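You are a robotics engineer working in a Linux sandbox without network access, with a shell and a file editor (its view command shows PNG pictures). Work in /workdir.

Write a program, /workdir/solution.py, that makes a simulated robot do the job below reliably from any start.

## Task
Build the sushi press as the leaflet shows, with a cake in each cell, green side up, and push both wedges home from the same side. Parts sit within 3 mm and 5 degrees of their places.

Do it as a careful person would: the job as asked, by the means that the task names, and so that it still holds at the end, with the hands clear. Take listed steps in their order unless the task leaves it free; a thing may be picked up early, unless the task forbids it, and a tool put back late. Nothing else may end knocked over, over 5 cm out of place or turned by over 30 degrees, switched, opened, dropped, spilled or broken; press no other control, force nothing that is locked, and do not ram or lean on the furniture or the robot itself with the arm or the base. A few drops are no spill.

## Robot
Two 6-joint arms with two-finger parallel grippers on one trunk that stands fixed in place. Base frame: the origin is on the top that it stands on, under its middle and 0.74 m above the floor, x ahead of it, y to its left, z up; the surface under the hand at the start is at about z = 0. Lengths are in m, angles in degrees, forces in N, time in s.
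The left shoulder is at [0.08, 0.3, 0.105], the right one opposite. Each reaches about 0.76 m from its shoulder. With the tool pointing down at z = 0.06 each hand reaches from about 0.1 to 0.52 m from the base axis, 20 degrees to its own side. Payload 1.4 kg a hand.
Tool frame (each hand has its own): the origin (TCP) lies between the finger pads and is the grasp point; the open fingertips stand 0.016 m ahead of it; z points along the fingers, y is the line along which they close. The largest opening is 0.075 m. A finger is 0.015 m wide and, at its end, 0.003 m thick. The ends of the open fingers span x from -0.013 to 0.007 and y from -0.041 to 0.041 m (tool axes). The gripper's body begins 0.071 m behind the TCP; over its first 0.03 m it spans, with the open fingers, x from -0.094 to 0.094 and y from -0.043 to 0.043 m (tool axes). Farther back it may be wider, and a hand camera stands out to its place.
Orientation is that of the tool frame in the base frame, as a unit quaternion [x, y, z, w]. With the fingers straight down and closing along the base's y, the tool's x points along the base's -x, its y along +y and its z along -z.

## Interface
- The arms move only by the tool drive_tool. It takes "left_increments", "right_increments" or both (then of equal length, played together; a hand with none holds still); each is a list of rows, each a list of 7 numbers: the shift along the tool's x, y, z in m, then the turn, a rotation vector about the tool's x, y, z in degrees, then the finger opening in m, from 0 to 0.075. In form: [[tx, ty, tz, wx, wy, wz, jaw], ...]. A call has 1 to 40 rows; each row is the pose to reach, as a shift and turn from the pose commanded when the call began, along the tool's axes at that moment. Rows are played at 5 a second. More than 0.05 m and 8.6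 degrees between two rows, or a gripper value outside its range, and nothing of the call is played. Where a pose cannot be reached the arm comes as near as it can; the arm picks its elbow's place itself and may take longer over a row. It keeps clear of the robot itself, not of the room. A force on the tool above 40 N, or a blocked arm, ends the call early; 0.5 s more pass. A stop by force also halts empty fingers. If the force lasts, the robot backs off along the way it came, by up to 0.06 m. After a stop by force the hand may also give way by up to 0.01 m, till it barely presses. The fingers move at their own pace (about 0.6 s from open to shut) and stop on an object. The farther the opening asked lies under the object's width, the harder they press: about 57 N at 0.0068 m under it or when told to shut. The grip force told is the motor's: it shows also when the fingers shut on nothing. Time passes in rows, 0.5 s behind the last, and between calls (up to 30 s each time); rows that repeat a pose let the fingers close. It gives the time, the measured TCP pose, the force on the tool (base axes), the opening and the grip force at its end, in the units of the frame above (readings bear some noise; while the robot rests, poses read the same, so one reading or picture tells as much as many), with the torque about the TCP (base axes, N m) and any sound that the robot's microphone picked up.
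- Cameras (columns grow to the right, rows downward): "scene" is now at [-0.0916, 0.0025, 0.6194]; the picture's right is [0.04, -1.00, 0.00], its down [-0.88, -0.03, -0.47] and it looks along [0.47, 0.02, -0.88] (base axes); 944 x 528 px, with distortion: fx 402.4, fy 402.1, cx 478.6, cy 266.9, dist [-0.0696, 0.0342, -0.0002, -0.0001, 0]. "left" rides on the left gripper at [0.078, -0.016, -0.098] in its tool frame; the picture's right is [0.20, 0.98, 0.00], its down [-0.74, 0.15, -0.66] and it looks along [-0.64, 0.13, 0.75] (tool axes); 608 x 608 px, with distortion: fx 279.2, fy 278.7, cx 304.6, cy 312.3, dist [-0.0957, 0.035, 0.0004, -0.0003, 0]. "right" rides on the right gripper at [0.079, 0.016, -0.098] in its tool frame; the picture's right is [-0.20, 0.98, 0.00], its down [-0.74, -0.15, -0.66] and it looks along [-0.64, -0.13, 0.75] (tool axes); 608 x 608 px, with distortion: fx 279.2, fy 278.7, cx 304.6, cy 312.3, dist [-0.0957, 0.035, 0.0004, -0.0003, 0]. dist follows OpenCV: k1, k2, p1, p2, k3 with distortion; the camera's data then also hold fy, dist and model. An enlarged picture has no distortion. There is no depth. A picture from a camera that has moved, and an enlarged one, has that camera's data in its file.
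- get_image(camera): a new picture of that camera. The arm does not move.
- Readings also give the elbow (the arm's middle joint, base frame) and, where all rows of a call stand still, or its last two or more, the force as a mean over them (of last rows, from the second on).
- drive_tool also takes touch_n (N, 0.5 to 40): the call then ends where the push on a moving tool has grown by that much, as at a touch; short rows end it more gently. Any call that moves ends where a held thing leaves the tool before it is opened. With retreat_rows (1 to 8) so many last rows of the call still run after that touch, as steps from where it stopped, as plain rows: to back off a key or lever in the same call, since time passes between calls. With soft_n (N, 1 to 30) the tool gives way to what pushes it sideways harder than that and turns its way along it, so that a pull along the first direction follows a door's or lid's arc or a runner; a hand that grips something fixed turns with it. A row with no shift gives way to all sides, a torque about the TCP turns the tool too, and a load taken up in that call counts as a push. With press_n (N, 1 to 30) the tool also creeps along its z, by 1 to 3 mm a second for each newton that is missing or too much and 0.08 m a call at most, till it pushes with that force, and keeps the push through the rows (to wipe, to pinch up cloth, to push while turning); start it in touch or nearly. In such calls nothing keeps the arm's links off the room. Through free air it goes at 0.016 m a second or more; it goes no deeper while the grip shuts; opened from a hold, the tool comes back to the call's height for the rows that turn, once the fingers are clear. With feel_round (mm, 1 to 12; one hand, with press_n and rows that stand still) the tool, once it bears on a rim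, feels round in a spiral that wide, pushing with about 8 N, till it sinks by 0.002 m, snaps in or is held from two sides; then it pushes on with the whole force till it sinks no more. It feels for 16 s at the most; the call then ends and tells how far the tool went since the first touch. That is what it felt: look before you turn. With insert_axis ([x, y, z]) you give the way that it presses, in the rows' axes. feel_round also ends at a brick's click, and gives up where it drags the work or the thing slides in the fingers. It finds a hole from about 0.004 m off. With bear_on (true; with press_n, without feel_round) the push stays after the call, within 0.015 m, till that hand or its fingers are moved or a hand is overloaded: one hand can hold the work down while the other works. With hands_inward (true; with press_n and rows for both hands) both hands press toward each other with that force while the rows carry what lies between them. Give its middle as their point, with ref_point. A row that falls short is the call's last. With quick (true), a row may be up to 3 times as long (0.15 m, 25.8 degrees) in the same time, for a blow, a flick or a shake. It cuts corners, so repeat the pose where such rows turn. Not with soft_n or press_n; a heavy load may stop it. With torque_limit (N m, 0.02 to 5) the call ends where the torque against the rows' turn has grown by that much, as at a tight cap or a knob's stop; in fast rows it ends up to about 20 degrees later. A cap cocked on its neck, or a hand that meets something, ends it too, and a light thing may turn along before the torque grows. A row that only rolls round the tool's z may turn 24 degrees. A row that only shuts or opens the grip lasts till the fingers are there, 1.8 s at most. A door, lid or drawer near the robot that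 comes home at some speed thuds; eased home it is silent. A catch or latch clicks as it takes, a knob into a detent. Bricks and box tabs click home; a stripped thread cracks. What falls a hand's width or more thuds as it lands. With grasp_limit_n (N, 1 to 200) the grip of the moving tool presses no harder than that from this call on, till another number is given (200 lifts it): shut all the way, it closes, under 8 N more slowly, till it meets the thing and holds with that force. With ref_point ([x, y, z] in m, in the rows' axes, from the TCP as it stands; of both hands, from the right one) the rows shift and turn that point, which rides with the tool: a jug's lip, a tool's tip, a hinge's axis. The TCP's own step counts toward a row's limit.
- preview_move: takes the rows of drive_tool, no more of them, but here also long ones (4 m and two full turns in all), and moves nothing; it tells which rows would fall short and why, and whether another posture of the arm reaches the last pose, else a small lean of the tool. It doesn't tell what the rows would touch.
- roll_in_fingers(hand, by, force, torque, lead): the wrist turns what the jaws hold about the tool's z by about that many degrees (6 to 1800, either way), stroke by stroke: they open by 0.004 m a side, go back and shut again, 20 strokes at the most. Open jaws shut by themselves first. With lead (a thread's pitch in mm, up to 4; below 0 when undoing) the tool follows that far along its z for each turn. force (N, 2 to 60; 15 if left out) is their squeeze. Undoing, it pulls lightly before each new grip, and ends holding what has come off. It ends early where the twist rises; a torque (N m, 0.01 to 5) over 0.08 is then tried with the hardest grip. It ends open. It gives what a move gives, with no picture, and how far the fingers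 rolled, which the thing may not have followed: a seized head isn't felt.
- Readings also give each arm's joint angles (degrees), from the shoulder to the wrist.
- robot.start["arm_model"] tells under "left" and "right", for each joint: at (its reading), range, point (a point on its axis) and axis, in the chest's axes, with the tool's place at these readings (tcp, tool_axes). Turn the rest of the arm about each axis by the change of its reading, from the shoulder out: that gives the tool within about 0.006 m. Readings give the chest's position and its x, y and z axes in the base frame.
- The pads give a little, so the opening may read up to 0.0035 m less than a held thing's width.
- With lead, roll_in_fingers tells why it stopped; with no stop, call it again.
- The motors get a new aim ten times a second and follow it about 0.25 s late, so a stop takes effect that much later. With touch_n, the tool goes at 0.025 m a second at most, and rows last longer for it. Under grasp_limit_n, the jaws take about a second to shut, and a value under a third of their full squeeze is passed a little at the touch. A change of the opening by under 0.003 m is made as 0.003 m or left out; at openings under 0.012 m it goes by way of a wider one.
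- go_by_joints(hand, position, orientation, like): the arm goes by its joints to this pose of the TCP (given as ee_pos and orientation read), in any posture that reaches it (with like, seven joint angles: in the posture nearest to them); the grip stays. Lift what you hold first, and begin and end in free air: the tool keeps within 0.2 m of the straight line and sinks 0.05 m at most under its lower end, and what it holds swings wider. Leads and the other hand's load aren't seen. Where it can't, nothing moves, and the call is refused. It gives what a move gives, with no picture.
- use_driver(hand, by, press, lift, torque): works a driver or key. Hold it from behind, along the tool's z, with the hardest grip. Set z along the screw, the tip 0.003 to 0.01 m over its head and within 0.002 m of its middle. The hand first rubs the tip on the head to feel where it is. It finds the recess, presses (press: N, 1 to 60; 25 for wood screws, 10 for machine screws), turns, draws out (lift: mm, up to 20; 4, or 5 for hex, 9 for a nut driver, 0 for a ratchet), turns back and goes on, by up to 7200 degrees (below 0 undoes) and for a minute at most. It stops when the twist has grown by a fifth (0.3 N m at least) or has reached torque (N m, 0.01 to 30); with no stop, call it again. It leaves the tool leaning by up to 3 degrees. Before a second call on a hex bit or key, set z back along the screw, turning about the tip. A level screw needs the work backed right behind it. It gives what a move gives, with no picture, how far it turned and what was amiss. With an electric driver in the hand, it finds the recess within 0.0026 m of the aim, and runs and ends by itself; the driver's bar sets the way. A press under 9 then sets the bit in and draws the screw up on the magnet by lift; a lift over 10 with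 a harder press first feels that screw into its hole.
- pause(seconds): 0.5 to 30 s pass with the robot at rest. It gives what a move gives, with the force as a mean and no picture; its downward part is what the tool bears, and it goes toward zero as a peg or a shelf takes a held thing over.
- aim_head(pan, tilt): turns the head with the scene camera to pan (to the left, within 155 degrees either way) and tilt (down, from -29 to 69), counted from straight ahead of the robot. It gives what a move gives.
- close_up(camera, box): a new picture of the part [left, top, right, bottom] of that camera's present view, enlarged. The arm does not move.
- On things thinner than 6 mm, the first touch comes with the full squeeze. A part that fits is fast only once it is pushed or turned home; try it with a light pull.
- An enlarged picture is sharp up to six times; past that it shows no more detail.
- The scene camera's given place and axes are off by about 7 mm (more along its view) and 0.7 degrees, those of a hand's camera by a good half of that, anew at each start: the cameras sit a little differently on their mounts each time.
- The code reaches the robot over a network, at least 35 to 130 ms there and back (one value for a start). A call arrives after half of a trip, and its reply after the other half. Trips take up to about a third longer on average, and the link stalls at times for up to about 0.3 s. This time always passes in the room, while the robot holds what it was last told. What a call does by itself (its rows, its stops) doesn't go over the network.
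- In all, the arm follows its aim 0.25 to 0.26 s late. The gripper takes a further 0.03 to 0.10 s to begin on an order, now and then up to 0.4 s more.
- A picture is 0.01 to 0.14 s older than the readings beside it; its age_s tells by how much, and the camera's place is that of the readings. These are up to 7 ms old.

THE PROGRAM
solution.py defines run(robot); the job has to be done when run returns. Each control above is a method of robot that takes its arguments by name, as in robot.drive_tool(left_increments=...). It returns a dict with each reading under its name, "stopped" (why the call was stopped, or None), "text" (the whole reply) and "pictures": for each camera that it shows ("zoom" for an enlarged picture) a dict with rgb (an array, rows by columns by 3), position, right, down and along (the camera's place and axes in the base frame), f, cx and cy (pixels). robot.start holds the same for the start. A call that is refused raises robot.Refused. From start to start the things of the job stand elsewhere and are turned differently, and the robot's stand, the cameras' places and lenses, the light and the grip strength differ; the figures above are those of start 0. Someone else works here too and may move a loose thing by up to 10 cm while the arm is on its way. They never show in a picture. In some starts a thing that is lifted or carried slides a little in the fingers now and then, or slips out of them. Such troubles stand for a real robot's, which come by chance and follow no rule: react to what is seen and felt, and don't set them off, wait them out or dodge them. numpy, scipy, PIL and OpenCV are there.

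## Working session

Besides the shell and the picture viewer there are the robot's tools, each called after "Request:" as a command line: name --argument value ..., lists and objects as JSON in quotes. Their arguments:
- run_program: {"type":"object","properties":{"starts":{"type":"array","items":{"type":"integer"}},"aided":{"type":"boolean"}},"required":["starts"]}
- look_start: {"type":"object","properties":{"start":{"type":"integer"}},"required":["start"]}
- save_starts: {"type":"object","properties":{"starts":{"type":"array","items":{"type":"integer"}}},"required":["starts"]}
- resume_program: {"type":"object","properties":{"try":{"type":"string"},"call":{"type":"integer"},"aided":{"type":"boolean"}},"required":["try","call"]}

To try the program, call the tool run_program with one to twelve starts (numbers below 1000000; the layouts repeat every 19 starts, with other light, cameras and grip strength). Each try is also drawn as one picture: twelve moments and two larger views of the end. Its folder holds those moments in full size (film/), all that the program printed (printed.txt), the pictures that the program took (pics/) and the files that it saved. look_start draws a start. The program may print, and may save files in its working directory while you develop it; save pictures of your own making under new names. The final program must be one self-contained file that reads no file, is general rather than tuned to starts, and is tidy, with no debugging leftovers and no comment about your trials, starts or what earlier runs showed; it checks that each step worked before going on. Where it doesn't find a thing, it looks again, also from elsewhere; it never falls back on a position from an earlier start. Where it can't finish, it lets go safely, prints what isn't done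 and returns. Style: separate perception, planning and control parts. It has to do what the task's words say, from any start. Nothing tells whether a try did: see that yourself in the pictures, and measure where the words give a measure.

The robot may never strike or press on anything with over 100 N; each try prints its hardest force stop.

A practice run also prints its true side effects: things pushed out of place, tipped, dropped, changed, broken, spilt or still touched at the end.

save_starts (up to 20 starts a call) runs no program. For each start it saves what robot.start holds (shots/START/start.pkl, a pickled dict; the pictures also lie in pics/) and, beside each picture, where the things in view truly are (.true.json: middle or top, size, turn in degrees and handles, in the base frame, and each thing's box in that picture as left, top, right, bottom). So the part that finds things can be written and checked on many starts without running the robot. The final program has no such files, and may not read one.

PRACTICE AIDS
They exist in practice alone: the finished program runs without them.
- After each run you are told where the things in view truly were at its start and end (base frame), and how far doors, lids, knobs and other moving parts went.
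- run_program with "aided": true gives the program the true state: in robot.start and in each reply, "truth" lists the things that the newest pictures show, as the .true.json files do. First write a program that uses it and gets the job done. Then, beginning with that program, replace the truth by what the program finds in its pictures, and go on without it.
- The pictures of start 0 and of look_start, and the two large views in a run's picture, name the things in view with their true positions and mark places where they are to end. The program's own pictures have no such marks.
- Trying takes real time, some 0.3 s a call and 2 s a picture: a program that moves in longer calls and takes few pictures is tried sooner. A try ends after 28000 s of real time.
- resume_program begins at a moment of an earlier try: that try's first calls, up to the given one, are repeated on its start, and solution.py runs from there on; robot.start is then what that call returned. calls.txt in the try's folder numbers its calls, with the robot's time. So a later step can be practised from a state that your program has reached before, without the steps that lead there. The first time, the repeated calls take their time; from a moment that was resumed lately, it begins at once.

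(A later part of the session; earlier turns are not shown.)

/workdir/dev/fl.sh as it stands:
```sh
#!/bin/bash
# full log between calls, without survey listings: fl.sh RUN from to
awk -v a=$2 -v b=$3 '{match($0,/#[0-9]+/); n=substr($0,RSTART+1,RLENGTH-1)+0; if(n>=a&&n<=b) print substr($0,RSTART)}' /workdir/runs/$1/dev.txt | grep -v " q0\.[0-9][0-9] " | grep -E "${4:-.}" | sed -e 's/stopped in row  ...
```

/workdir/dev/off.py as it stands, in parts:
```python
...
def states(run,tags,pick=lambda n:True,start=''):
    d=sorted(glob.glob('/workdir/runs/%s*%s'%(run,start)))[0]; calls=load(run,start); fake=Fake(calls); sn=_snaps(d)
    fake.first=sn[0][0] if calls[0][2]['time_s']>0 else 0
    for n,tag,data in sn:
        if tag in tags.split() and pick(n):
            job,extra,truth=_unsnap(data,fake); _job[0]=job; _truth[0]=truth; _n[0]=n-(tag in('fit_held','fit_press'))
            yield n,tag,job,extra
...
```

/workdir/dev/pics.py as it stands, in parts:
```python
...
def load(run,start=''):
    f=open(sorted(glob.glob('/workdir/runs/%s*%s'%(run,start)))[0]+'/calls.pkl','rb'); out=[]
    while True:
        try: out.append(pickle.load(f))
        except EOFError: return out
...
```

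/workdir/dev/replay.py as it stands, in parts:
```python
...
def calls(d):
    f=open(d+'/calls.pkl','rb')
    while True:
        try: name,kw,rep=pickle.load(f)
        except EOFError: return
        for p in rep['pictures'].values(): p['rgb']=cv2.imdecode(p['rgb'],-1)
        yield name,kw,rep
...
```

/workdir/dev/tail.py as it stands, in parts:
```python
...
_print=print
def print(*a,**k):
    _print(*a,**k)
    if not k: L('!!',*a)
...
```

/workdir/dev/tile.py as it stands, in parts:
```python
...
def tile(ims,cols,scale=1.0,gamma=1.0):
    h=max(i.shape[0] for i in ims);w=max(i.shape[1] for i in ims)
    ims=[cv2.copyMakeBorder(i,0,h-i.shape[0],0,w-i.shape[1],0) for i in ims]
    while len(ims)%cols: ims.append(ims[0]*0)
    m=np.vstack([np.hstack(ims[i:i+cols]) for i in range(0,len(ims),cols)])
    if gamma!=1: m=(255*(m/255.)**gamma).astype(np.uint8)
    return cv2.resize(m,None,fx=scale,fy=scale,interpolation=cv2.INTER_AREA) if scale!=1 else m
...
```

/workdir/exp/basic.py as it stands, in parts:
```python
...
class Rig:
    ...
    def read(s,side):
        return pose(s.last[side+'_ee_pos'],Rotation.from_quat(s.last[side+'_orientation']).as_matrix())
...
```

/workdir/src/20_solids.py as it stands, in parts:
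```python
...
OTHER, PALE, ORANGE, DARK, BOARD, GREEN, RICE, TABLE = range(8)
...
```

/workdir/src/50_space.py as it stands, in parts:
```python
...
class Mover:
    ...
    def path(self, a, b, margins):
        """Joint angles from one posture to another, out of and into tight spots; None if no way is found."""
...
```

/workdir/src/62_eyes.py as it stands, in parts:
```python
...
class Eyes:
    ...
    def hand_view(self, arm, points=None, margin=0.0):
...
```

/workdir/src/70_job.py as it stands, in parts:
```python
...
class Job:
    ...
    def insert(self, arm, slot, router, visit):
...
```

```bash
cd /workdir && ls runs/028_start4 runs/013_start1; cat > dev/cg3.py <<'EOF'
import sys,glob,os; sys.path.insert(0,'/workdir')
from dev.pics import *
import pickle,numpy as np
for d in sorted(glob.glob('/workdir/runs/0[12]*')):
    if not os.path.exists(d+'/calls.pkl'): continue
    f=open(d+'/calls.pkl','rb'); prev={}; lim={'left':200,'right':200}; out=[]
    while True:
        try: name,kw,rep=pickle.load(f)
        except Exception: break
        for s in ('left','right'):
            k=s+'_increments'
            if k in kw:
                if 'grasp_limit_n' in kw: lim[s]=kw['grasp_limit_n']
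                w=rep[s+'_gripper_width']*1e3; tgt=kw[k][-1][6]*1e3
                if s in prev and prev[s]-w>1.5 and 34<w<50 and (lim[s]<7 or 34<tgt<46) and prev[s]>44: out.append('L%g t%.0f %.0f>%.1f N%.1f'%(lim[s],tgt,prev[s],w,rep[s+'_gripper_force']))
            if s+'_gripper_width' in rep: prev[s]=rep[s+'_gripper_width']*1e3
    if out: print(d[-10:],' | '.join(out)[:420])
EOF
python3 dev/cg3.py
```

```text
runs/013_start1:
calls.pkl
calls.txt
dev.txt
film
film.png
ov
pics
printed.txt
snaps.pkl
solution.py

runs/028_start4:
calls.pkl
calls.txt
dev.txt
film
film.png
ov
pics
printed.txt
snaps.pkl
solution.py
012_start1 L4.5 t0 63>39.3 N2.8 | L4.5 t0 63>39.6 N2.7 | L4.5 t0 63>38.3 N8.6
015_start1 L4.5 t46 63>46.9 N0.2 | L4.5 t40 47>40.6 N1.8 | L4.5 t45 50>44.6 N2.6 | L4.5 t51 68>49.5 N0.5 | L4.5 t45 50>43.6 N3.0 | L4.5 t45 52>42.2 N6.2
016_start1 L200 t41 63>41.3 N1.7 | L200 t41 59>40.3 N4.7 | L200 t41 59>41.3 N1.5 | L200 t41 59>41.3 N1.9 | L200 t40 59>38.3 N1.0 | L200 t40 59>38.6 N2.5 | L200 t40 59>38.3 N1.7 | L200 t40 59>38.3 N0.9 | L1.5 t0 59>37.0 N2.3 | L1.5 t0 59>36.3 N3.3 | L1.5 t0 59>36.0 N3.1 | L1.5 t0 59>40.3 N1.7 | L3 t0 59>35.3 N8.6 | L3 t0 59>37.3 N2.5 | L3 t0 59>37.6 N1.9 | L3 t0 59>36.0 N9.7 | L4.5 t0 59>34.3 N5.9 | L4.5 t0 59>35.3 N4.2 | L4.5 t
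017_start1 L1.5 t0 63>44.2 N1.6 | L1.5 t0 59>40.3 N3.1 | L1.5 t0 59>43.2 N1.3 | L200 t43 59>43.6 N0.0 | L200 t43 59>43.6 N0.1 | L200 t43 59>43.6 N0.1 | L200 t41 59>41.6 N0.0 | L200 t41 59>41.6 N0.1 | L200 t41 59>41.6 N0.2
018_start1 L200 t43 46>43.2 N1.5 | L200 t43 46>41.9 N2.3 | L200 t42 46>42.2 N1.1 | L200 t42 46>42.2 N0.5 | L200 t42 46>41.6 N1.0 | L200 t42 46>41.6 N0.8 | L200 t42 46>41.9 N0.2 | L200 t42 46>41.9 N0.9 | L200 t42 46>42.2 N0.8 | L200 t42 46>42.2 N0.4 | L200 t40 46>39.3 N1.1 | L200 t40 46>39.9 N0.1 | L200 t40 46>39.9 N0.5 | L200 t40 46>39.9 N0.0 | L200 t40 46>39.9 N0.0 | L200 t40 46>40.3 N0.7 | L200 t40 46>40.3 N0.4 | L200 t40 46>
019_start1 L200 t42 63>41.6 N0.0 | L200 t42 55>41.9 N0.0 | L200 t42 55>41.9 N0.6 | L200 t42 55>41.9 N0.0 | L200 t42 55>41.9 N0.0 | L200 t42 55>41.9 N0.7 | L200 t42 55>41.9 N0.5 | L200 t42 55>41.9 N0.0 | L200 t42 55>41.9 N0.1 | L200 t42 55>41.9 N0.2 | L200 t42 55>41.9 N0.0 | L200 t42 55>41.9 N0.1 | L200 t42 55>41.9 N0.1 | L200 t42 55>41.9 N0.0 | L2 t0 68>46.2 N1.6 | L2 t0 60>43.9 N3.3 | L2 t0 60>47.2 N2.2 | L2 t0 47>42.9 N3.2 | 
020_start1 L2 t0 63>41.3 N1.2 | L2 t0 68>46.9 N1.3 | L2 t0 47>38.3 N0.0 | L2 t0 68>46.5 N1.1 | L2 t0 46>42.9 N3.8 | L2 t0 66>43.9 N3.1
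021_start1 L2 t0 63>41.3 N1.8 | L2 t0 68>44.6 N5.0 | L2 t0 68>46.2 N0.9 | L2 t0 46>42.9 N3.8 | L2 t42 60>40.9 N0.0
023_start1 L25 t43 46>43.2 N0.1 | L25 t43 46>42.9 N0.0
025_start1 L15 t45 48>44.9 N0.1 | L15 t45 48>44.9 N0.0 | L15 t45 48>44.9 N0.4
026_start2 L200 t36 75>35.9 N0.0 | L2 t0 68>45.0 N9.0 | L2 t0 68>45.2 N9.2 | L2 t0 45>43.5 N2.9 | L2 t0 68>49.0 N1.0 | L2 t0 49>45.4 N2.6 | L2 t0 45>42.0 N5.0 | L2 t42 60>40.9 N0.1 | L15 t45 48>45.0 N0.2
026_start4 L200 t36 75>36.0 N0.1
027_start4 L2 t0 68>44.5 N6.5 | L2 t0 68>46.2 N1.9 | L2 t0 46>35.0 N0.0 | L2 t0 68>45.2 N2.0 | L2 t0 68>46.6 N1.5 | L2 t0 47>38.1 N0.0 | L2 t0 68>45.4 N2.2 | L2 t0 45>35.5 N0.0 | L2 t0 68>46.6 N1.3 | L2 t0 47>43.0 N8.6 | L2 t42 60>40.8 N0.0 | L40 t42 75>41.8 N0.1
027_start5 L2 t0 63>41.4 N1.7 | L2 t0 68>49.8 N1.9 | L2 t0 50>38.2 N0.3 | L2 t0 68>46.3 N1.4 | L2 t0 68>46.3 N9.1 | L2 t0 46>44.0 N2.3 | L2 t42 60>41.0 N0.1 | L15 t45 48>44.9 N0.3 | L15 t45 48>44.9 N0.0
027_start6 L2 t0 68>44.7 N7.8 | L2 t0 68>46.6 N1.4 | L2 t0 47>41.0 N5.2 | L2 t0 68>45.4 N3.7 | L2 t42 60>41.0 N0.0 | L15 t45 49>45.6 N0.3 | L15 t45 49>45.8 N0.3
028_start4 L2 t0 68>49.1 N2.4 | L2 t0 49>45.2 N2.1 | L3 t42 45>41.7 N5.8 | L2 t0 64>44.4 N3.7 | L2 t0 64>41.1 N6.5 | L2 t0 64>44.9 N3.0 | L2 t0 64>43.5 N2.4 | L2 t0 64>44.4 N2.9 | L2 t0 64>44.2 N2.5 | L2 t0 64>44.0 N2.3 | L3 t44 62>46.6 N1.2 | L3 t44 47>43.2 N3.6 | L3 t44 64>44.7 N1.8 | L3 t44 64>44.7 N4.5 | L3 t44 64>46.1 N1.9 | L3 t44 46>42.7 N3.7 | L3 t44 64>46.2 N2.2 | L3 t44 46>42.8 N3.8 | L3 t44 64>44.5 N3.0 | L3 t44 64>4
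029_start1 L2 t0 63>41.9 N1.3 | L2 t0 51>41.3 N1.9 | L2 t0 51>41.6 N1.4 | L2 t0 50>40.9 N1.5 | L2 t0 51>41.3 N1.6 | L2 t0 62>46.9 N0.8 | L2 t0 56>49.2 N1.5 | L2 t0 56>49.8 N3.1 | L2 t0 55>48.8 N2.5 | L2 t0 56>49.5 N2.2
029_start3 L2 t0 63>40.3 N3.8 | L2 t0 68>45.6 N2.6 | L2 t0 56>46.8 N1.6 | L2 t0 47>41.8 N4.5 | L2 t0 68>46.5 N1.5 | L2 t0 56>45.6 N9.0 | L2 t0 46>43.4 N3.2 | L2 t42 60>41.2 N0.1
029_start4 L2 t0 63>40.3 N3.0 | L2 t0 68>45.7 N2.8 | L2 t0 56>44.4 N3.1 | L2 t0 68>46.6 N1.0 | L2 t0 47>41.8 N5.0 | L2 t0 66>47.8 N2.8 | L2 t0 56>49.0 N1.7 | L2 t0 56>49.5 N2.6 | L2 t0 56>47.9 N2.5 | L2 t0 56>49.5 N1.7
```

```bash
cd /workdir && cat dev/cc.py; grep -n "def green_match" -A22 src/30_vision.py; W=130 dev/fl.sh 029_start4 330 425 | grep -v "drive\|feel_to" | head -70
```

```text
exec(open('/workdir/dev/off.py').read())
_log=open('/dev/null','w'); _draw=lambda *a:None
_ag=[]
_loc0=locate
def locate(pairs,bodies,prior,*a,**k):
    r=_loc0(pairs,bodies,prior,*a,**k)
    if isinstance(prior.node,Body): _ag.append((r[0],pairs[0][0].green_match(bodies),math.acos(min(1,prior.node.T[2,2]))/DEG))
    return r
for run,start in [r.split('_') for r in sys.argv[2:]]:
    for n,tag,job,extra in states(run,sys.argv[1],start=start):
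        arm=job.arms[extra[0].side]
        body=arm.held if tag=='fit_held' else extra[1].body
        if body.kind!='cake': continue
        del _ag[:]
        if tag=='fit_held': v=job.eyes.hand_view(arm); job.eyes.fit_held(arm,[v])
        else: job.eyes.fit_seated(arm,*extra[1:])
        true=int(_err(body).split('/')[-1]); good=[a for a in _ag if abs(a[2]-true)<8]; bad=[a for a in _ag if abs(a[2]-true)>15]
        f=lambda l:'%.2f+%.2f t%2.0f'%max(l,key=lambda a:a[0]+a[1]) if l else '-'
        _print(start[5:],n,'first',f(_ag[:1]),'good',f(good),'bad',f(bad),true)
146:    def green_match(self, bodies):
147-        """How much of the green that the picture or the bodies show is common to both."""
148-        rows, columns = np.nonzero(~self.covered([], 0.0)[::3, ::3])
149-        pixels = 6.0 * np.c_[columns, rows]
150-        expected = self.materials_toward(self.camera.T[:3, 3] + self.rays(pixels), bodies) == GREEN
151-        seen = self.look_up(self.chances, pixels, GREEN) > 0.4
152-        return (expected & seen).sum() / ((expected | seen).sum() + 1)
153-
154-
155-def in_the_way(nodes, eye, points):
156-    """The nodes that the rays from the eye through the points may meet."""
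157-    if not len(points) or not nodes:
158-        return []
159-    rays = (points - eye) / np.linalg.norm(points - eye, axis=1, keepdims=True)
160-    centres = np.array([apply(node.T, node.shape.centre) for node in nodes]) - eye
161-    reach = np.array([node.shape.radius for node in nodes]) + 6 * MM
162-    met = (centres ** 2).sum(1) - np.maximum((rays @ centres.T).max(0), 0) ** 2 < reach ** 2
163-    return [node for node, near in zip(nodes, met) if near]
164-
165-
166-def in_sight(eye, points, nodes, grow):
167-    """Which points the nodes, grown by that much, leave in sight of the eye."""
168-    seen = np.ones(len(points), bool)
#330 check True 0.65/2115 [0. 0. 0. 0. 0. 0.]
#330 PUT left w50 tilt 20 cam-low jaw 60 g0.0 c1.0 drop 0.028 at [388.1 59.2 88.2]
#334 held True 0.41/99 moved [9.4 0.3 3.5 -0.1 33.9 0.4] w 41.8 err [5.2 14.1 -6.5] yaw 88/-92 tilt 34/1
#334 press left True 0.48/912 cam moved [-0.8 1.4 0.4 0.2 -0.2 0. ]
#336 held True 0.56/135 moved [-4.7 -0.1 -9. 0.4 -32.5 -0.4] w 41.8 err [4. 2.7 -0.6] yaw 88/-91 tilt 32/33
#336 press left True 0.46/546 cam moved [-0.3 0.5 0.5 0.3 -0.2 0.1]
#338 held True 0.47/131 moved [-0.2 -0.2 0. -0.2 -0.4 0.3] w 41.8 err [2.9 0.1 0. ] yaw 88/-92 tilt 1/2
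#338 press left True 0.59/759 cam moved [0.6 0.1 -1. 0.1 0.1 -0.2]
#341 held True 0.54/111 moved [0.2 0. -0.3 0.3 -0.1 0. ] w 41.8 err [3.5 2.1 0.8] yaw 88/-92 tilt 1/1
#343 held True 0.51/115 moved [-1.8 0.1 -2.3 0.2 -11.2 -0.5] w 41.8 err [2.9 -0.7 3.4] yaw 88/-91 tilt 11/1
#343 !! The left cake stuck short of its place.
#345 check True 0.66/2232 [0. 0. 0. 0. 0. 0.]
#345 PUT left w50 tilt 10 cam-low jaw 60 g0.0 c1.4 drop 0.031 at [388. 57.7 88.4]
#349 held True 0.57/232 moved [-0.1 -0.1 0.2 0.1 0.5 0.3] w 41.8 err [2.8 -1.4 3.1] yaw 88/-92 tilt 0/10
#349 press left True 0.51/568 cam moved [0.6 -0.7 0.8 -0.1 -0.3 -0.2]
#353 held True 0.48/177 moved [-3.8 -0.1 -3.4 1.1 -12.9 -0.1] w 41.8 err [3.5 -6. 5.5] yaw 88/-91 tilt 13/15
#353 !! The left cake stuck short of its place.
#355 check True 0.65/2191 [0. 0. 0. 0. 0. 0.]
#355 PUT left w50 tilt 3 jaw 60 g0.0 c3.6 drop 0.031 at [388.2 60. 85.1]
#359 held True 0.59/233 moved [5.9 -0.1 3.9 -0.7 28. 1.6] w 41.8 err [3.2 0.9 -0.3] yaw 88/-90 tilt 28/28
#359 press left True 0.61/591 cam moved [-1.3 -0.4 1.1 -0.3 0.4 -0.1]
#361 held True 0.43/132 moved [0.1 0. 0.1 -0. 0.1 0.1] w 41.8 err [3.3 0.4 -0.5] yaw 88/-90 tilt 1/2
#361 press left True 0.58/725 cam moved [-0.4 0.8 0.1 0.3 -0.2 -0. ]
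#364 held True 0.55/116 moved [0. -0.1 -0.1 -0.1 0.4 0.2] w 41.8 err [2.9 0.7 -1.4] yaw 88/-90 tilt 1/1
#366 held True 0.56/93 moved [0.1 0. 0. 0.1 0.1 -0.2] w 41.8 err [3.1 0.7 -0.7] yaw 88/-90 tilt 1/1
#369 press left True 0.58/916 cam moved [0. 0.5 0.4 0.2 -0. 0.1]
#369 seated True 0.42/139 [-0.8 3. -1.1] TRUE [-3.2 3.9 0.2] 0.8 deg err [3. -1. -1.2] yaw 89/-92 tilt 1/0
#369 PICK right cake right w50 tilt 15 cam-low jaw 68 g2.1 c0.0 at [160.6 -3.1 33. ] 
#377 loose cake True 0.24/383 moved [-1.2 0.5 -0.4 -0.1 -0.3 -0.2] cam [-0.3 1.6 -0.2 -0.3 0. 0.1] err [3.1 0.3 -0.6] yaw -90/90 t
#382 shut 2.0 w 47.8 N 2.1
#385 shut 2.0 w 49.1 N 3.1
#388 shut 2.0 w 49.5 N 2.3
#391 shut 2.0 w 47.8 N 1.6
#394 shut 2.0 w 49.5 N 2.4
#396 held True 0.40/325 moved [0.6 0.3 1. -0.1 -0.4 -0.2] w 49.5 err [3.8 0.1 -0.4] yaw -90/90 tilt 0/0
#397 check True 0.78/24 [0. 0. 0. 0. 0. 0.]
#397 PUT right w50 tilt 15 cam-low jaw 60 g0.0 c0.7 drop 0.028 at [384.6 -55.7 89.5]
#401 held True 0.54/279 moved [1.2 0. 2.4 0.4 0.7 0.1] w 49.5 err [4.5 -0.2 -0.8] yaw -92/88 tilt 1/0
#401 press right True 0.49/802 cam moved [1.5 1.3 0.1 0.3 -0.2 -0.1]
#403 held True 0.52/305 moved [0.9 0. 1.6 -0.3 0.4 -0.2] w 49.3 err [4.2 -0.8 0.3] yaw -92/88 tilt 1/1
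#403 press right True 0.51/818 cam moved [-1.3 0.5 0.8 0.2 0.5 0.5]
#405 held True 0.54/291 moved [0.1 -0.1 2.8 0.2 0. 0.2] w 49.5 err [4.7 1. 0.2] yaw -92/88 tilt 0/1
#405 press right True 0.54/877 cam moved [-0.1 -0.5 0. -0. 0. 0.1]
#407 held True 0.49/213 moved [0.2 0. 0.3 -0. 0.1 -0.1] w 49.5 err [4.2 0.1 -1.3] yaw -92/88 tilt 0/1
#407 press right True 0.54/880 cam moved [-0.2 0.5 0.1 0. 0. -0. ]
#410 held True 0.54/179 moved [0.1 -0. -0. -0.3 -0.2 -0.1] w 49.3 err [3.8 0.9 -0.3] yaw -92/88 tilt 1/1
#412 held True 0.51/145 moved [0. 0. -0.2 -0.1 -0.4 -0.2] w 49.3 err [3.6 1.7 0. ] yaw -92/88 tilt 1/1
#415 press right True 0.54/1007 cam moved [-0.3 -0.6 -1. -0.2 0. -0.3]
#415 seated True 0.24/200 [5. 1. 5.3] TRUE [0. 1. 0.2] 3.7 deg err [4.1 -3.6 5.1] yaw -92/88 tilt 4/0
#418 press right True 0.67/1095 cam moved [0.4 0.5 -0.7 -0.2 0. -0.1]
#418 seated True 0.15/211 [5.9 -3. 6.2] TRUE [0. 1. 0.2] 3.8 deg err [0.1 -4.4 6. ] yaw -94/88 tilt 3/0
#418 !! The right cake does not sit in its place.
#418 PICK right cake None None
#418 !! right cake: no cake can be taken.
#425 check True 0.65/7150 [0. 0. 0. 0. 0. 0.]
#425 survey: missing {} cam [-1. -3.6 -9.8 -0.7 -0.2 0. ]
#425 PICK right cake None None
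#425 !! right cake: no cake can be taken.
```

```bash
cd /workdir && ls runs/029_start4/pics | sed -n 1,400p | grep -E "^(334|343|338|415|418|401|353)" ; ls runs/029_start4/ov | grep -E "^(334|343|415|418|401)"; cat dev/pics.py | head -30; cat dev/tile.py
```

```text
401_zoom.json
401_zoom.png
334_088_held.jpg
334_089_press.jpg
343_095_held.jpg
401_108_held.jpg
401_109_press.jpg
415_118_seated.jpg
418_119_seated.jpg
# load(run) -> {call: (kw, rep)} with pictures decoded lazily
import glob,pickle,cv2
def load(run,start=''):
    f=open(sorted(glob.glob('/workdir/runs/%s*%s'%(run,start)))[0]+'/calls.pkl','rb'); out=[]
    while True:
        try: out.append(pickle.load(f))
        except EOFError: return out
def pic(call,name='zoom'):
    p=dict(call[2]['pictures'][name]); p['rgb']=cv2.imdecode(p['rgb'],-1); return p
import sys,cv2,numpy as np
def tile(ims,cols,scale=1.0,gamma=1.0):
    h=max(i.shape[0] for i in ims);w=max(i.shape[1] for i in ims)
    ims=[cv2.copyMakeBorder(i,0,h-i.shape[0],0,w-i.shape[1],0) for i in ims]
    while len(ims)%cols: ims.append(ims[0]*0)
    m=np.vstack([np.hstack(ims[i:i+cols]) for i in range(0,len(ims),cols)])
    if gamma!=1: m=(255*(m/255.)**gamma).astype(np.uint8)
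    return cv2.resize(m,None,fx=scale,fy=scale,interpolation=cv2.INTER_AREA) if scale!=1 else m
if __name__=='__main__':
    cols,scale,gamma=int(sys.argv[1]),float(sys.argv[2]),float(sys.argv[3])
    cv2.imwrite('/workdir/dev/a.png',tile([cv2.imread(f) for f in sys.argv[4:]],cols,scale,gamma))
```

```bash
cd /workdir && cat src/30_vision.py
```

```text
# ======================================================================================
# Perception: pictures, and fitting shapes to their edges
# ======================================================================================
class Node:
    """Something whose pose is estimated: a camera, or a body with a shape. It may ride on another node."""

    def __init__(self, local, shape=None, carrier=None):
        self.local, self.shape, self.carrier = local, shape, carrier

    @property
    def T(self):
        return self.local if self.carrier is None else self.carrier.T @ self.local

    @T.setter
    def T(self, T):
        self.local = T if self.carrier is None else inverse(self.carrier.T) @ T

    def ride_on(self, carrier):
        T = self.T
        self.carrier = carrier
        self.T = T


def told_pose(picture):
    u, _, vt = np.linalg.svd(np.column_stack([picture['right'], picture['down'], picture['along']]))
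    return pose(picture['position'], u @ vt)


# Colour of each material against the table's: mean, deviation and correlations of log(R/G), log(G/B) and log(G).
# Pale wood looks warmer in the shade of other wood.
COLOURS = ((PALE, 1.0, (0.16, 0.30, 0.05), (0.027, 0.038, 0.27), (0.84, -0.65, -0.49)),
           (PALE, 0.3, (0.26, 0.44, -0.4), (0.04, 0.07, 0.35), (0.8, -0.55, -0.55)),
           (ORANGE, 1.0, (0.40, 0.44, -0.53), (0.05, 0.08, 0.27), (0.87, -0.22, -0.2)),
           (DARK, 1.0, (0.29, 0.22, -0.9), (0.062, 0.087, 0.33), (0.91, -0.61, -0.63)),
           (BOARD, 1.0, (0.18, 0.14, -0.61), (0.028, 0.039, 0.24), (0.82, -0.53, -0.53)),
           (GREEN, 1.0, (0.0, 0.49, 0.02), (0.046, 0.1, 0.18), (-0.23, -0.29, -0.37)),
           (GREEN, 0.2, (0.05, 0.68, -0.6), (0.05, 0.13, 0.35), (0.0, -0.3, -0.4)),
           (RICE, 1.0, (0.045, 0.067, -0.1), (0.037, 0.051, 0.3), (0.91, -0.65, -0.71)),
           (TABLE, 1.0, (0.0, 0.0, -0.05), (0.018, 0.02, 0.17), (0.67, -0.45, -0.4)))
MISTAKEN_FOR = {OTHER: dict.fromkeys(range(8), 1.0), PALE: {RICE: 0.3}, ORANGE: {DARK: 0.7, BOARD: 0.4},
                DARK: {ORANGE: 0.6, BOARD: 0.6, OTHER: 0.4}, BOARD: {DARK: 0.6, RICE: 0.4}, GREEN: {PALE: 0.4},
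                RICE: {TABLE: 0.9, OTHER: 0.5}, TABLE: {RICE: 0.9}}
LIKENESS = np.array([[1.0 if a == b else MISTAKEN_FOR[a].get(b, 0.0) for b in range(8)] for a in range(8)], np.float32)
# How little the colour of a polished material says in a camera that may face the window.
GLOSS = np.array([{DARK: 0.55, ORANGE: 0.25}.get(material, 0.0) for material in range(8)])


def material_chances(rgb, white):
    """For each pixel, the chance of each material. An overexposed red or green may be brighter than it reads."""
    logs = np.log((rgb + 4) / (white + 4)).astype(np.float32)
    features = logs @ np.array([[1, 0, 0], [-1, 1, 1], [0, -1, 0]], np.float32)
    clipped = (rgb > (242, 242, 999)) & (rgb[..., 2:] < 228)
    density = np.zeros(rgb.shape[:2] + (8,), np.float32)
    density[..., OTHER] = 2.0
    for material, weight, mean, deviation, (a, b, c) in COLOURS:
        covariance = np.outer(deviation, deviation) * [[1, a, b], [a, 1, c], [b, c, 1]] + np.diag([0.01, 0.01, 0.1]) ** 2
        root = np.linalg.inv(np.linalg.cholesky(covariance))
        errors = features - np.float32(mean)
        errors[clipped] = np.maximum(errors[clipped], -0.8 * np.broadcast_to(np.float32(deviation), errors.shape)[clipped])
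        density[..., material] += weight * np.linalg.det(root) * (1 + ((errors @ root.T.astype(np.float32)) ** 2).sum(-1) / 4) ** -3.5
    return density / density.sum(-1, keepdims=True)


class View:
    """An enlarged picture, the camera node that took it, and the parts of the robot that hid things in it."""

    def __init__(self, picture, camera, screens, slack, glare=False):
        self.camera, self.screens, self.slack, self.glare = camera, list(screens), slack, glare
        self.focal = np.full(2, float(picture['f']))
        self.middle = np.array([picture['cx'], picture['cy']], float) - 0.5
        self.rgb = np.ascontiguousarray(picture['rgb'][..., :3])
        self.size = np.array(self.rgb.shape[1::-1])
        self.smooth = cv2.GaussianBlur(self.rgb.astype(np.float32), (0, 0), 0.7)
        self.coarse = cv2.GaussianBlur(self.smooth, (0, 0), 0.8)[::2, ::2]
        self.chances = self.likeness = None

    def table_colour(self):
        """The colour of the table: the least warm of the larger areas in front of the robot. None if too little shows."""
        rows, columns = np.indices(self.coarse.shape[:2])
        spots = self.on_level(2 * np.stack([columns, rows], -1), 0.0)
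        near = (np.abs(spots[..., 0] - 0.27) < 0.2) & (np.abs(spots[..., 1]) < 0.4) & ~self.covered([], 10 * MM)
        colours = self.coarse[near & (self.coarse[..., 1] > 50)]
        if len(colours) < 2000:
            return None
        warmth = np.log(colours[:, 0] / np.maximum(colours[:, 2], 1))
        return np.median(colours[warmth < np.percentile(warmth, 10) + 0.12], axis=0)

    def classify(self, white):
        self.chances = material_chances(self.coarse, white)
        self.likeness = self.chances @ LIKENESS.T

    def look_up(self, layers, pixels, which):
        columns = np.clip((pixels[..., 0] * 0.5 + 0.5).astype(int), 0, layers.shape[1] - 1)
        rows = np.clip((pixels[..., 1] * 0.5 + 0.5).astype(int), 0, layers.shape[0] - 1)
        return layers[rows, columns, which]

    def covered(self, bodies, margin):
        """The coarse pixels that the robot or these bodies cover."""
        mask, back = np.zeros(self.coarse.shape[:2], np.uint8), inverse(self.camera.T)
        for node, grow in [(b, margin) for b in bodies] + [(s, margin + self.slack) for s in self.screens]:
            for solid in node.shape.solids:
                local = apply(back @ node.T, solid.corners)
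                if local[:, 2].max() > 0.02:
                    local[:, 2] = np.maximum(local[:, 2], 0.02)
                    outline = cv2.convexHull(np.clip(self.pixels(local) / 2, -2e4, 2e4).round().astype(np.int32))
                    cv2.fillConvexPoly(mask, outline, 1)
                    cv2.polylines(mask, [outline], True, 1, int(np.clip(grow * self.focal[0] / local[:, 2].mean(), 1, 100)))
        return mask > 0

    def pixels(self, local):
        return local[..., :2] / np.maximum(local[..., 2:], 1e-3) * self.focal + self.middle

    def project(self, points):
        return self.pixels(apply(inverse(self.camera.T), points))

    def inside(self, pixels, border=3):
        return ((pixels > border) & (pixels < self.size - 1 - border)).all(-1)

    def shows(self, body):
        return self.inside(self.project(apply(body.T, body.shape.points[::8]))).any()

    def rays(self, pixels):
        flat = (np.asarray(pixels, float) - self.middle) / self.focal
        return np.concatenate([flat, np.ones_like(flat[..., :1])], -1) @ self.camera.T[:3, :3].T

    def on_level(self, pixels, height):
        rays, eye = self.rays(pixels), self.camera.T[:3, 3]
        return eye + rays * ((height - eye[2]) / np.minimum(rays[..., 2:], -1e-3))

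    def unhidden(self, points, bodies):
        eye = self.camera.T[:3, 3]
        seen = in_sight(eye, points, bodies, -0.1 * MM)
        seen[seen] = in_sight(eye, points[seen], self.screens, self.slack)
        return seen

    def materials_toward(self, points, bodies):
        """The material of the first body that each ray through the points meets."""
        nearest, materials = np.full(len(points), np.inf), np.full(len(points), TABLE)
        for body in in_the_way(bodies, self.camera.T[:3, 3], points):
            share, which = body.shape.entry(body.T, self.camera.T[:3, 3], points)
            materials = np.where(share < nearest, body.shape.materials[which], materials)
            nearest = np.minimum(share, nearest)
        return materials

    def green_match(self, bodies):
        """How much of the green that the picture or the bodies show is common to both."""
        rows, columns = np.nonzero(~self.covered([], 0.0)[::3, ::3])
        pixels = 6.0 * np.c_[columns, rows]
        expected = self.materials_toward(self.camera.T[:3, 3] + self.rays(pixels), bodies) == GREEN
        seen = self.look_up(self.chances, pixels, GREEN) > 0.4
        return (expected & seen).sum() / ((expected | seen).sum() + 1)


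def in_the_way(nodes, eye, points):
    """The nodes that the rays from the eye through the points may meet."""
    if not len(points) or not nodes:
        return []
    rays = (points - eye) / np.linalg.norm(points - eye, axis=1, keepdims=True)
    centres = np.array([apply(node.T, node.shape.centre) for node in nodes]) - eye
    reach = np.array([node.shape.radius for node in nodes]) + 6 * MM
    met = (centres ** 2).sum(1) - np.maximum((rays @ centres.T).max(0), 0) ** 2 < reach ** 2
    return [node for node, near in zip(nodes, met) if near]


def in_sight(eye, points, nodes, grow):
    """Which points the nodes, grown by that much, leave in sight of the eye."""
    seen = np.ones(len(points), bool)
    for node in in_the_way(nodes, eye, points):
        seen[seen] = node.shape.entry(node.T, eye, points[seen], grow)[0] > 1
    return seen


def sample(image, pixels):
    grid = pixels.reshape(len(pixels), -1, 2).astype(np.float32)
    values = cv2.remap(image, grid, None, cv2.INTER_LINEAR, borderMode=cv2.BORDER_REPLICATE)
    return values.reshape(*pixels.shape[:-1], *image.shape[2:])


EDGE_RADIUS = 0.6 * MM


class Trace:
    """The visible edge points of one body in one view, and the picture's edges near them."""

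    def __init__(self, view, body, bodies, most=700):
        self.view, self.body = view, body
        shape, T = body.shape, inverse(view.camera.T) @ body.T
        local = apply(T, shape.points)
        rays = local / np.linalg.norm(local, axis=1, keepdims=True)
        facing = -np.einsum('nki,ni->nk', shape.normals @ T[:3, :3].T, rays)
        end_on = np.abs(((shape.tangents @ T[:3, :3].T) * rays).sum(1)) > 0.97
        shown = (facing.max(1) > 0) & ~end_on & ~(shape.blunt & (facing.min(1) > 0))
        keep = np.nonzero((local[:, 2] > 0.02) & view.inside(view.pixels(local)) & shown)[0]
        keep = keep[::max(1, len(keep) // (2 * most))]
        keep = keep[view.unhidden(apply(body.T, shape.points[keep]), bodies)]
        self.index = keep[::max(1, round(len(keep) / most))]
        self.facing = facing[self.index]
        self.points = self._rounded(rays[self.index] @ T[:3, :3])
        self.grain = float(np.clip(0.35 * MM * view.focal[0] / np.median(local[:, 2]), 1.0, 2.5))
        if len(self.index):
            self._expect(bodies)

    def _rounded(self, rays):
        """Where the edges show, as they are a little rounded: outlines where the rays graze them, creases midway."""
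        shape = self.body.shape
        normals, tangents = shape.normals[self.index], shape.tangents[self.index]
        outward, grazed = normals.sum(1), np.cross(tangents, rays)
        shown = np.where(self.facing.min(1, keepdims=True) < 0, grazed * (grazed * outward).sum(1, keepdims=True), outward)
        shown /= np.linalg.norm(shown, axis=1, keepdims=True) + 1e-12
        axis = outward / np.maximum(1 + (normals[:, 0] * normals[:, 1]).sum(1, keepdims=True), 0.5)
        return shape.points[self.index] + EDGE_RADIUS * shape.convex[self.index, None] * (shown - axis)

    def _frame(self):
        """Each point's pixel, the edge's direction there and its pixels to the mm."""
        view, T = self.view, inverse(self.view.camera.T) @ self.body.T
        origin = view.pixels(apply(T, self.points))
        along = view.pixels(apply(T, self.points + MM * self.body.shape.tangents[self.index])) - origin
        scale = np.linalg.norm(along, axis=1, keepdims=True)
        return origin, along / scale, scale

    def _expect(self, bodies):
        """What should show on the inner and on the outer side of each point."""
        view, shape, rows = self.view, self.body.shape, np.arange(len(self.index))
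        origin, along, _ = self._frame()
        front, across = self.facing.argmax(1), along[:, ::-1] * (1, -1)
        inward = view.project(apply(self.body.T, self.points + MM * shape.flanks[self.index, front])) - origin
        self.inward = np.sign((inward * across).sum(1))
        self.inner = shape.flank_materials[self.index][rows, front]
        beside = view.camera.T[:3, 3] + view.rays(origin - 3 * self.inward[:, None] * across)
        self.alike = view.materials_toward(beside, bodies) == self.inner

    def _colour_weights(self, grid):
        """How well the colours on both sides of each place across the edge suit it."""
        step, material = 3 * self.inward[:, None, None] * self.across[:, None], self.inner[:, None]
        inner = self.view.look_up(self.view.likeness, grid + step, material)
        outer = np.where(self.alike[:, None], self.view.look_up(self.view.likeness, grid - step, material),
                         1 - 0.85 * self.view.look_up(self.view.chances, grid - step, material))
        least = 0.15 + self.view.glare * GLOSS[material]
        return least + (1 - least) * inner * outer

    def measure(self, reach):
        """Looks across each edge point, that many pixels both ways."""
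        view = self.view
        self.origin, along, scale = self._frame()
        self.across = along[:, ::-1] * (1, -1)
        steps = np.arange(-reach - 2, reach + 3)
        grid = self.origin[:, None] + steps[:, None] * self.across[:, None]
        aside = (np.clip(0.8 * scale, 1.0, 3.0) * along)[:, None]
        rows = [sample(view.smooth, grid + k * aside) for k in (-1, 0, 1)]
        profile = sum(rows) / 3
        slope = np.linalg.norm(profile[:, 2:] - profile[:, :-2], axis=2) / 2
        drift = np.linalg.norm(rows[2] - rows[0], axis=2)[:, 1:-1] / (2 * np.linalg.norm(aside, axis=2))
        contrast = np.maximum(slope - drift, 0) / (profile[:, 1:-1].mean(2) + 40)
        before, here, after = slope[:, :-2], slope[:, 1:-1], slope[:, 2:]
        strength = np.where((here >= before) & (here > after), contrast[:, 1:-1], 0)
        self.strength = strength ** 2 / (strength ** 2 + 0.025 ** 2) * self._colour_weights(grid[:, 2:-2])
        self.offsets = steps[2:-2] + np.clip((after - before) / np.maximum(2 * (2 * here - before - after), 1e-6), -0.5, 0.5)
        best = np.argsort(-self.strength, axis=1)[:, :6]
        self.peak_strength = np.take_along_axis(self.strength, best, 1)
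        self.peak_offsets = np.take_along_axis(self.offsets, best, 1)

    def linearise(self):
        """How far each point has moved across its edge, and how that changes with the pose of each node concerned."""
        view, body = self.view, self.body
        T = inverse(view.camera.T) @ body.T
        local = apply(T, self.points)
        gone = ((view.pixels(local) - self.origin) * self.across).sum(1)
        g = self.across * view.focal / local[:, 2:]
        g = np.c_[g, -(g * local[:, :2]).sum(1) / local[:, 2]]
        h = g @ T[:3, :3]
        slopes = {body: np.c_[h, np.cross(self.points, h)], view.camera: -np.c_[g, np.cross(local, g)]}
        if body.carrier is not None:
            slopes[body.carrier] = slopes.get(body.carrier, 0) + slopes[body] @ adjoint(inverse(body.local))
        return gone, slopes

    def pull(self, gone, width):
        """The offset to the likely edge of each point, and how far it is to be trusted."""
        gaps = self.peak_offsets - gone[:, None]
        weights = self.peak_strength * np.exp(-0.5 * (gaps / (width * self.grain)) ** 2)
        total = weights.sum(1)
        return (weights * gaps).sum(1) / np.maximum(total, 1e-9), total / (total + 0.15), weights.max(1)


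def spread(shifts, turns, about=None):
    """The covariance of a pose from deviations (mm, degrees) along and round the axes of a frame given in its own."""
    C = np.diag(np.r_[np.broadcast_to(shifts, 3) * MM, np.broadcast_to(turns, 3) * DEG] ** 2)
    return C if about is None else adjoint(about) @ C @ adjoint(about).T


def adjoint(T):
    A = np.kron(np.eye(2), T[:3, :3])
    A[:3, 3:] = skew(T[:3, 3]) @ T[:3, :3]
    return A


class Prior:
    """What is known of a node's pose beforehand."""

    def __init__(self, node, covariance, mean=None):
        self.node, self.covariance, self.weight = node, covariance, np.linalg.inv(covariance)
        self.mean = node.T if mean is None else mean

    def error(self):
        return to_twist(inverse(self.mean) @ self.node.T)

    def cost(self):
        return float(self.error() @ self.weight @ self.error())


def noise(trace):
    """The deviation of one edge point in pixels, widened because neighbours err alike."""
    depth = np.linalg.norm(trace.view.camera.T[:3, 3] - trace.body.T[:3, 3])
    return (1.2 + 0.4 * MM * trace.view.focal[0] / max(depth, 0.1)) * max(1.0, len(trace.index) / 150) ** 0.5


def adjust(traces, priors, widths):
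    """Moves the nodes that have a prior till the edges fit; gives each node's covariance."""
    span = {prior.node: slice(6 * i, 6 * i + 6) for i, prior in enumerate(priors)}
    for width in widths:
        A, b = np.zeros((6 * len(span),) * 2), np.zeros(6 * len(span))
        for trace in traces:
            gone, slopes = trace.linearise()
            gap, trust, _ = trace.pull(gone, width)
            for node in span.keys() & slopes.keys():
                weighted = slopes[node].T * trust / (noise(trace) ** 2 + width ** 2)
                b[span[node]] += weighted @ gap
                for other in span.keys() & slopes.keys():
                    A[span[node], span[other]] += weighted @ slopes[other]
        for prior in priors:
            A[span[prior.node], span[prior.node]] += prior.weight
            b[span[prior.node]] -= prior.weight @ prior.error()
        step = np.linalg.solve(A, b)
        for node, part in span.items():
            node.T = node.T @ from_twist(step[part])
    C = np.linalg.inv(A)
    return {node: C[part, part] for node, part in span.items()}


def trace_all(pairs, bodies, reach, most=700):
    traces = [Trace(view, body, bodies, most) for view, body in pairs if view.shows(body)]
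    traces = [trace for trace in traces if len(trace.index) >= 6]
    for trace in traces:
        trace.measure(round(reach * trace.grain))
    return traces


def agreement(traces, width=1.2):
    """The share of the edge points that lie on an edge of the picture, and their number."""
    hits = [trace.pull(trace.linearise()[0], width)[2] / trace.body.shape.crispness for trace in traces]
    return (float(np.concatenate(hits).mean()), sum(map(len, hits))) if hits else (0.0, 0)


def support(share, number):
    """How many more edge points agree than would by chance. This tells poses apart that have most edges in common."""
    return (share - 0.3) * number


def refine(pairs, bodies, priors, reach=6):
    """Fits from a good start. Pairs are (view, body); bodies are all that may hide others."""
    traces = trace_all(pairs, bodies, reach)
    covariances = adjust(traces, priors, [reach / 2, reach / 3, 1.5, 1.5, 1.2, 1.2, 1.0, 1.0])
    return traces, covariances


def proposals(pairs, bodies, prior, count):
    """The likeliest distinct poses of one node within its prior."""
    node, root = prior.node, np.linalg.cholesky(prior.covariance)
    traces = trace_all(pairs, bodies, 1, max(60, 360 // len(pairs)))
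    if not traces:
        return [node.T]
    J = np.vstack([trace.linearise()[1][node] for trace in traces]) @ root
    reach = int(np.clip(2.8 * np.percentile(np.linalg.norm(J, axis=1), 80), 6, 90))
    for trace in traces:
        trace.measure(reach)
    strength = np.vstack([t.strength for t in traces])
    padded, rows = np.pad(strength, ((0, 0), (1, 1))), np.arange(len(J))
    rng = np.random.default_rng(0)
    draws = rng.normal(size=(2500, 6)) * rng.uniform(0.3, 1.4, (2500, 1))
    width = max(reach / 12, 1.5)
    while True:
        field = ndimage.grey_dilation(padded, structure=-0.35 * (np.arange(-int(2 * width), int(2 * width) + 1)[None] / width) ** 2)
        field = np.maximum(field, 0).astype(np.float32)
        columns = np.clip(np.rint(draws @ J.T).astype(int) + reach + 1, 0, 2 * reach + 2)
        score = field[rows, columns].mean(1) - 0.003 * (draws ** 2).sum(1)
        kept = []
        for i in np.argsort(-score)[:400]:
            if all(np.abs(J[::7] @ (draws[i] - k)).mean() > max(0.6 * width, 1.5) for k in kept):
                kept.append(draws[i])
            if len(kept) == 16:
                break
        if width <= 1.5:
            return [node.T @ from_twist(root @ k) for k in kept[:count]]
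        jitter = np.linalg.cholesky(np.linalg.inv(J.T @ J / len(J) / (0.5 * width) ** 2 + 6 * np.eye(6)))
        draws = np.repeat(kept, 80, 0)
        draws += rng.normal(size=draws.shape) @ jitter.T * rng.uniform(0, 1.3, (len(draws), 1))
        width = max(width / 1.7, 1.5)


def locate(pairs, bodies, prior, count=3):
    """Finds one node within its prior; gives the agreement, the number of edge points and the covariance."""
    node, results = prior.node, []
    for T in proposals(pairs, bodies, prior, count):
        node.T = T
        refine(pairs, bodies, [prior], 7)
        traces, covariances = refine(pairs, bodies, [prior], 4)
        share, number = agreement(traces)
        results.append((share - 0.002 * prior.cost(), share, number, covariances[node], node.T))
    _, share, number, covariance, node.T = max(results, key=lambda r: r[0])
    return share, number, covariance
```

```bash
cd /workdir && python3 dev/tile.py 3 0.8 1 runs/029_start4/ov/{334_088_held,343_095_held,401_108_held,415_118_seated,418_119_seated}.jpg
```

```text
(no output)
```

View /workdir/dev/a.png

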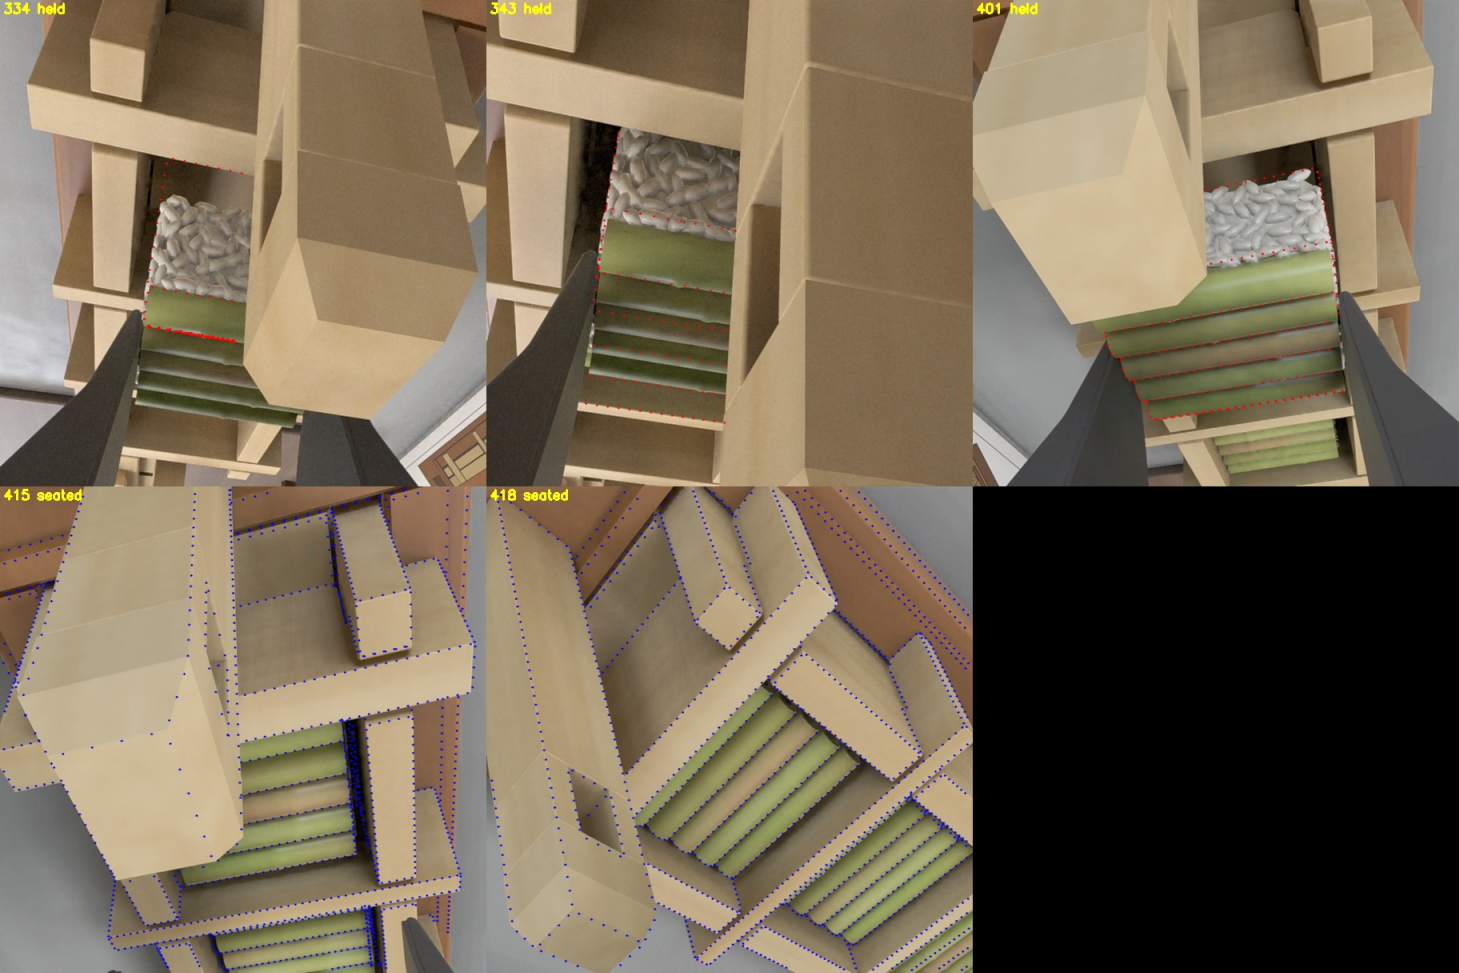

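```bash
cd /workdir && cat > dev/gv.py <<'EOF'
exec(open('/workdir/dev/off.py').read())
_log=open('/dev/null','w'); ims=[]
for n,tag,job,extra in states('029','fit_held fit_seated',lambda n:n in (334,343,349,353,359,414,417),'start4'):
    arm=job.arms[extra[0].side]; v=job.eyes.hand_view(arm)
    g=v.chances[...,GREEN]; white=np.median(job.eyes.whites[arm.side],axis=0)
    lg=np.log((v.coarse+4)/(white+4)); rg=lg[...,0]-lg[...,1]; gb=lg[...,1]-lg[...,2]
    m=(rg<0.12)&(gb>0.25)
    _print(n,tag,'white',white,'green px feats',np.percentile(np.c_[rg[m],gb[m],lg[...,1][m]],[10,50,90],axis=0).round(2).tolist())
    ims+= [np.vstack([v.coarse[...,::-1].astype(np.uint8),np.dstack([255*g]*3).astype(np.uint8),np.dstack([np.clip(128+400*(gb*0.5-rg*1.0-0.1),0,255)]*3).astype(np.uint8)])]
cv2.imwrite('/workdir/dev/a.png',tile(ims,7,0.7))
EOF
python3 dev/gv.py
```

```text
334 fit_held white [152.6 150.4 150.5] green px feats [[-0.04, 0.33, -1.28], [0.01, 0.63, -0.86], [0.08, 0.8, -0.37]]
343 fit_held white [167.  150.1 122.4] green px feats [[-0.13, 0.29, -1.32], [-0.05, 0.44, -0.94], [0.09, 0.58, -0.52]]
349 fit_held white [145.9 141.  137.2] green px feats [[-0.06, 0.38, -1.03], [-0.02, 0.56, -0.45], [0.06, 0.7, -0.03]]
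353 fit_held white [127.8 125.2 122.4] green px feats [[-0.05, 0.34, -0.94], [-0.02, 0.59, -0.38], [0.06, 0.71, -0.02]]
359 fit_held white [138.2 130.  122.4] green px feats [[-0.08, 0.28, -0.71], [-0.04, 0.5, -0.13], [0.11, 0.6, 0.16]]
414 fit_seated white [119.  120.3 114.6] green px feats [[-0.04, 0.4, -0.53], [0.0, 0.52, -0.04], [0.07, 0.62, 0.16]]
417 fit_seated white [119.  120.3 110.1] green px feats [[-0.04, 0.39, -0.52], [0.0, 0.49, -0.04], [0.07, 0.58, 0.15]]
```

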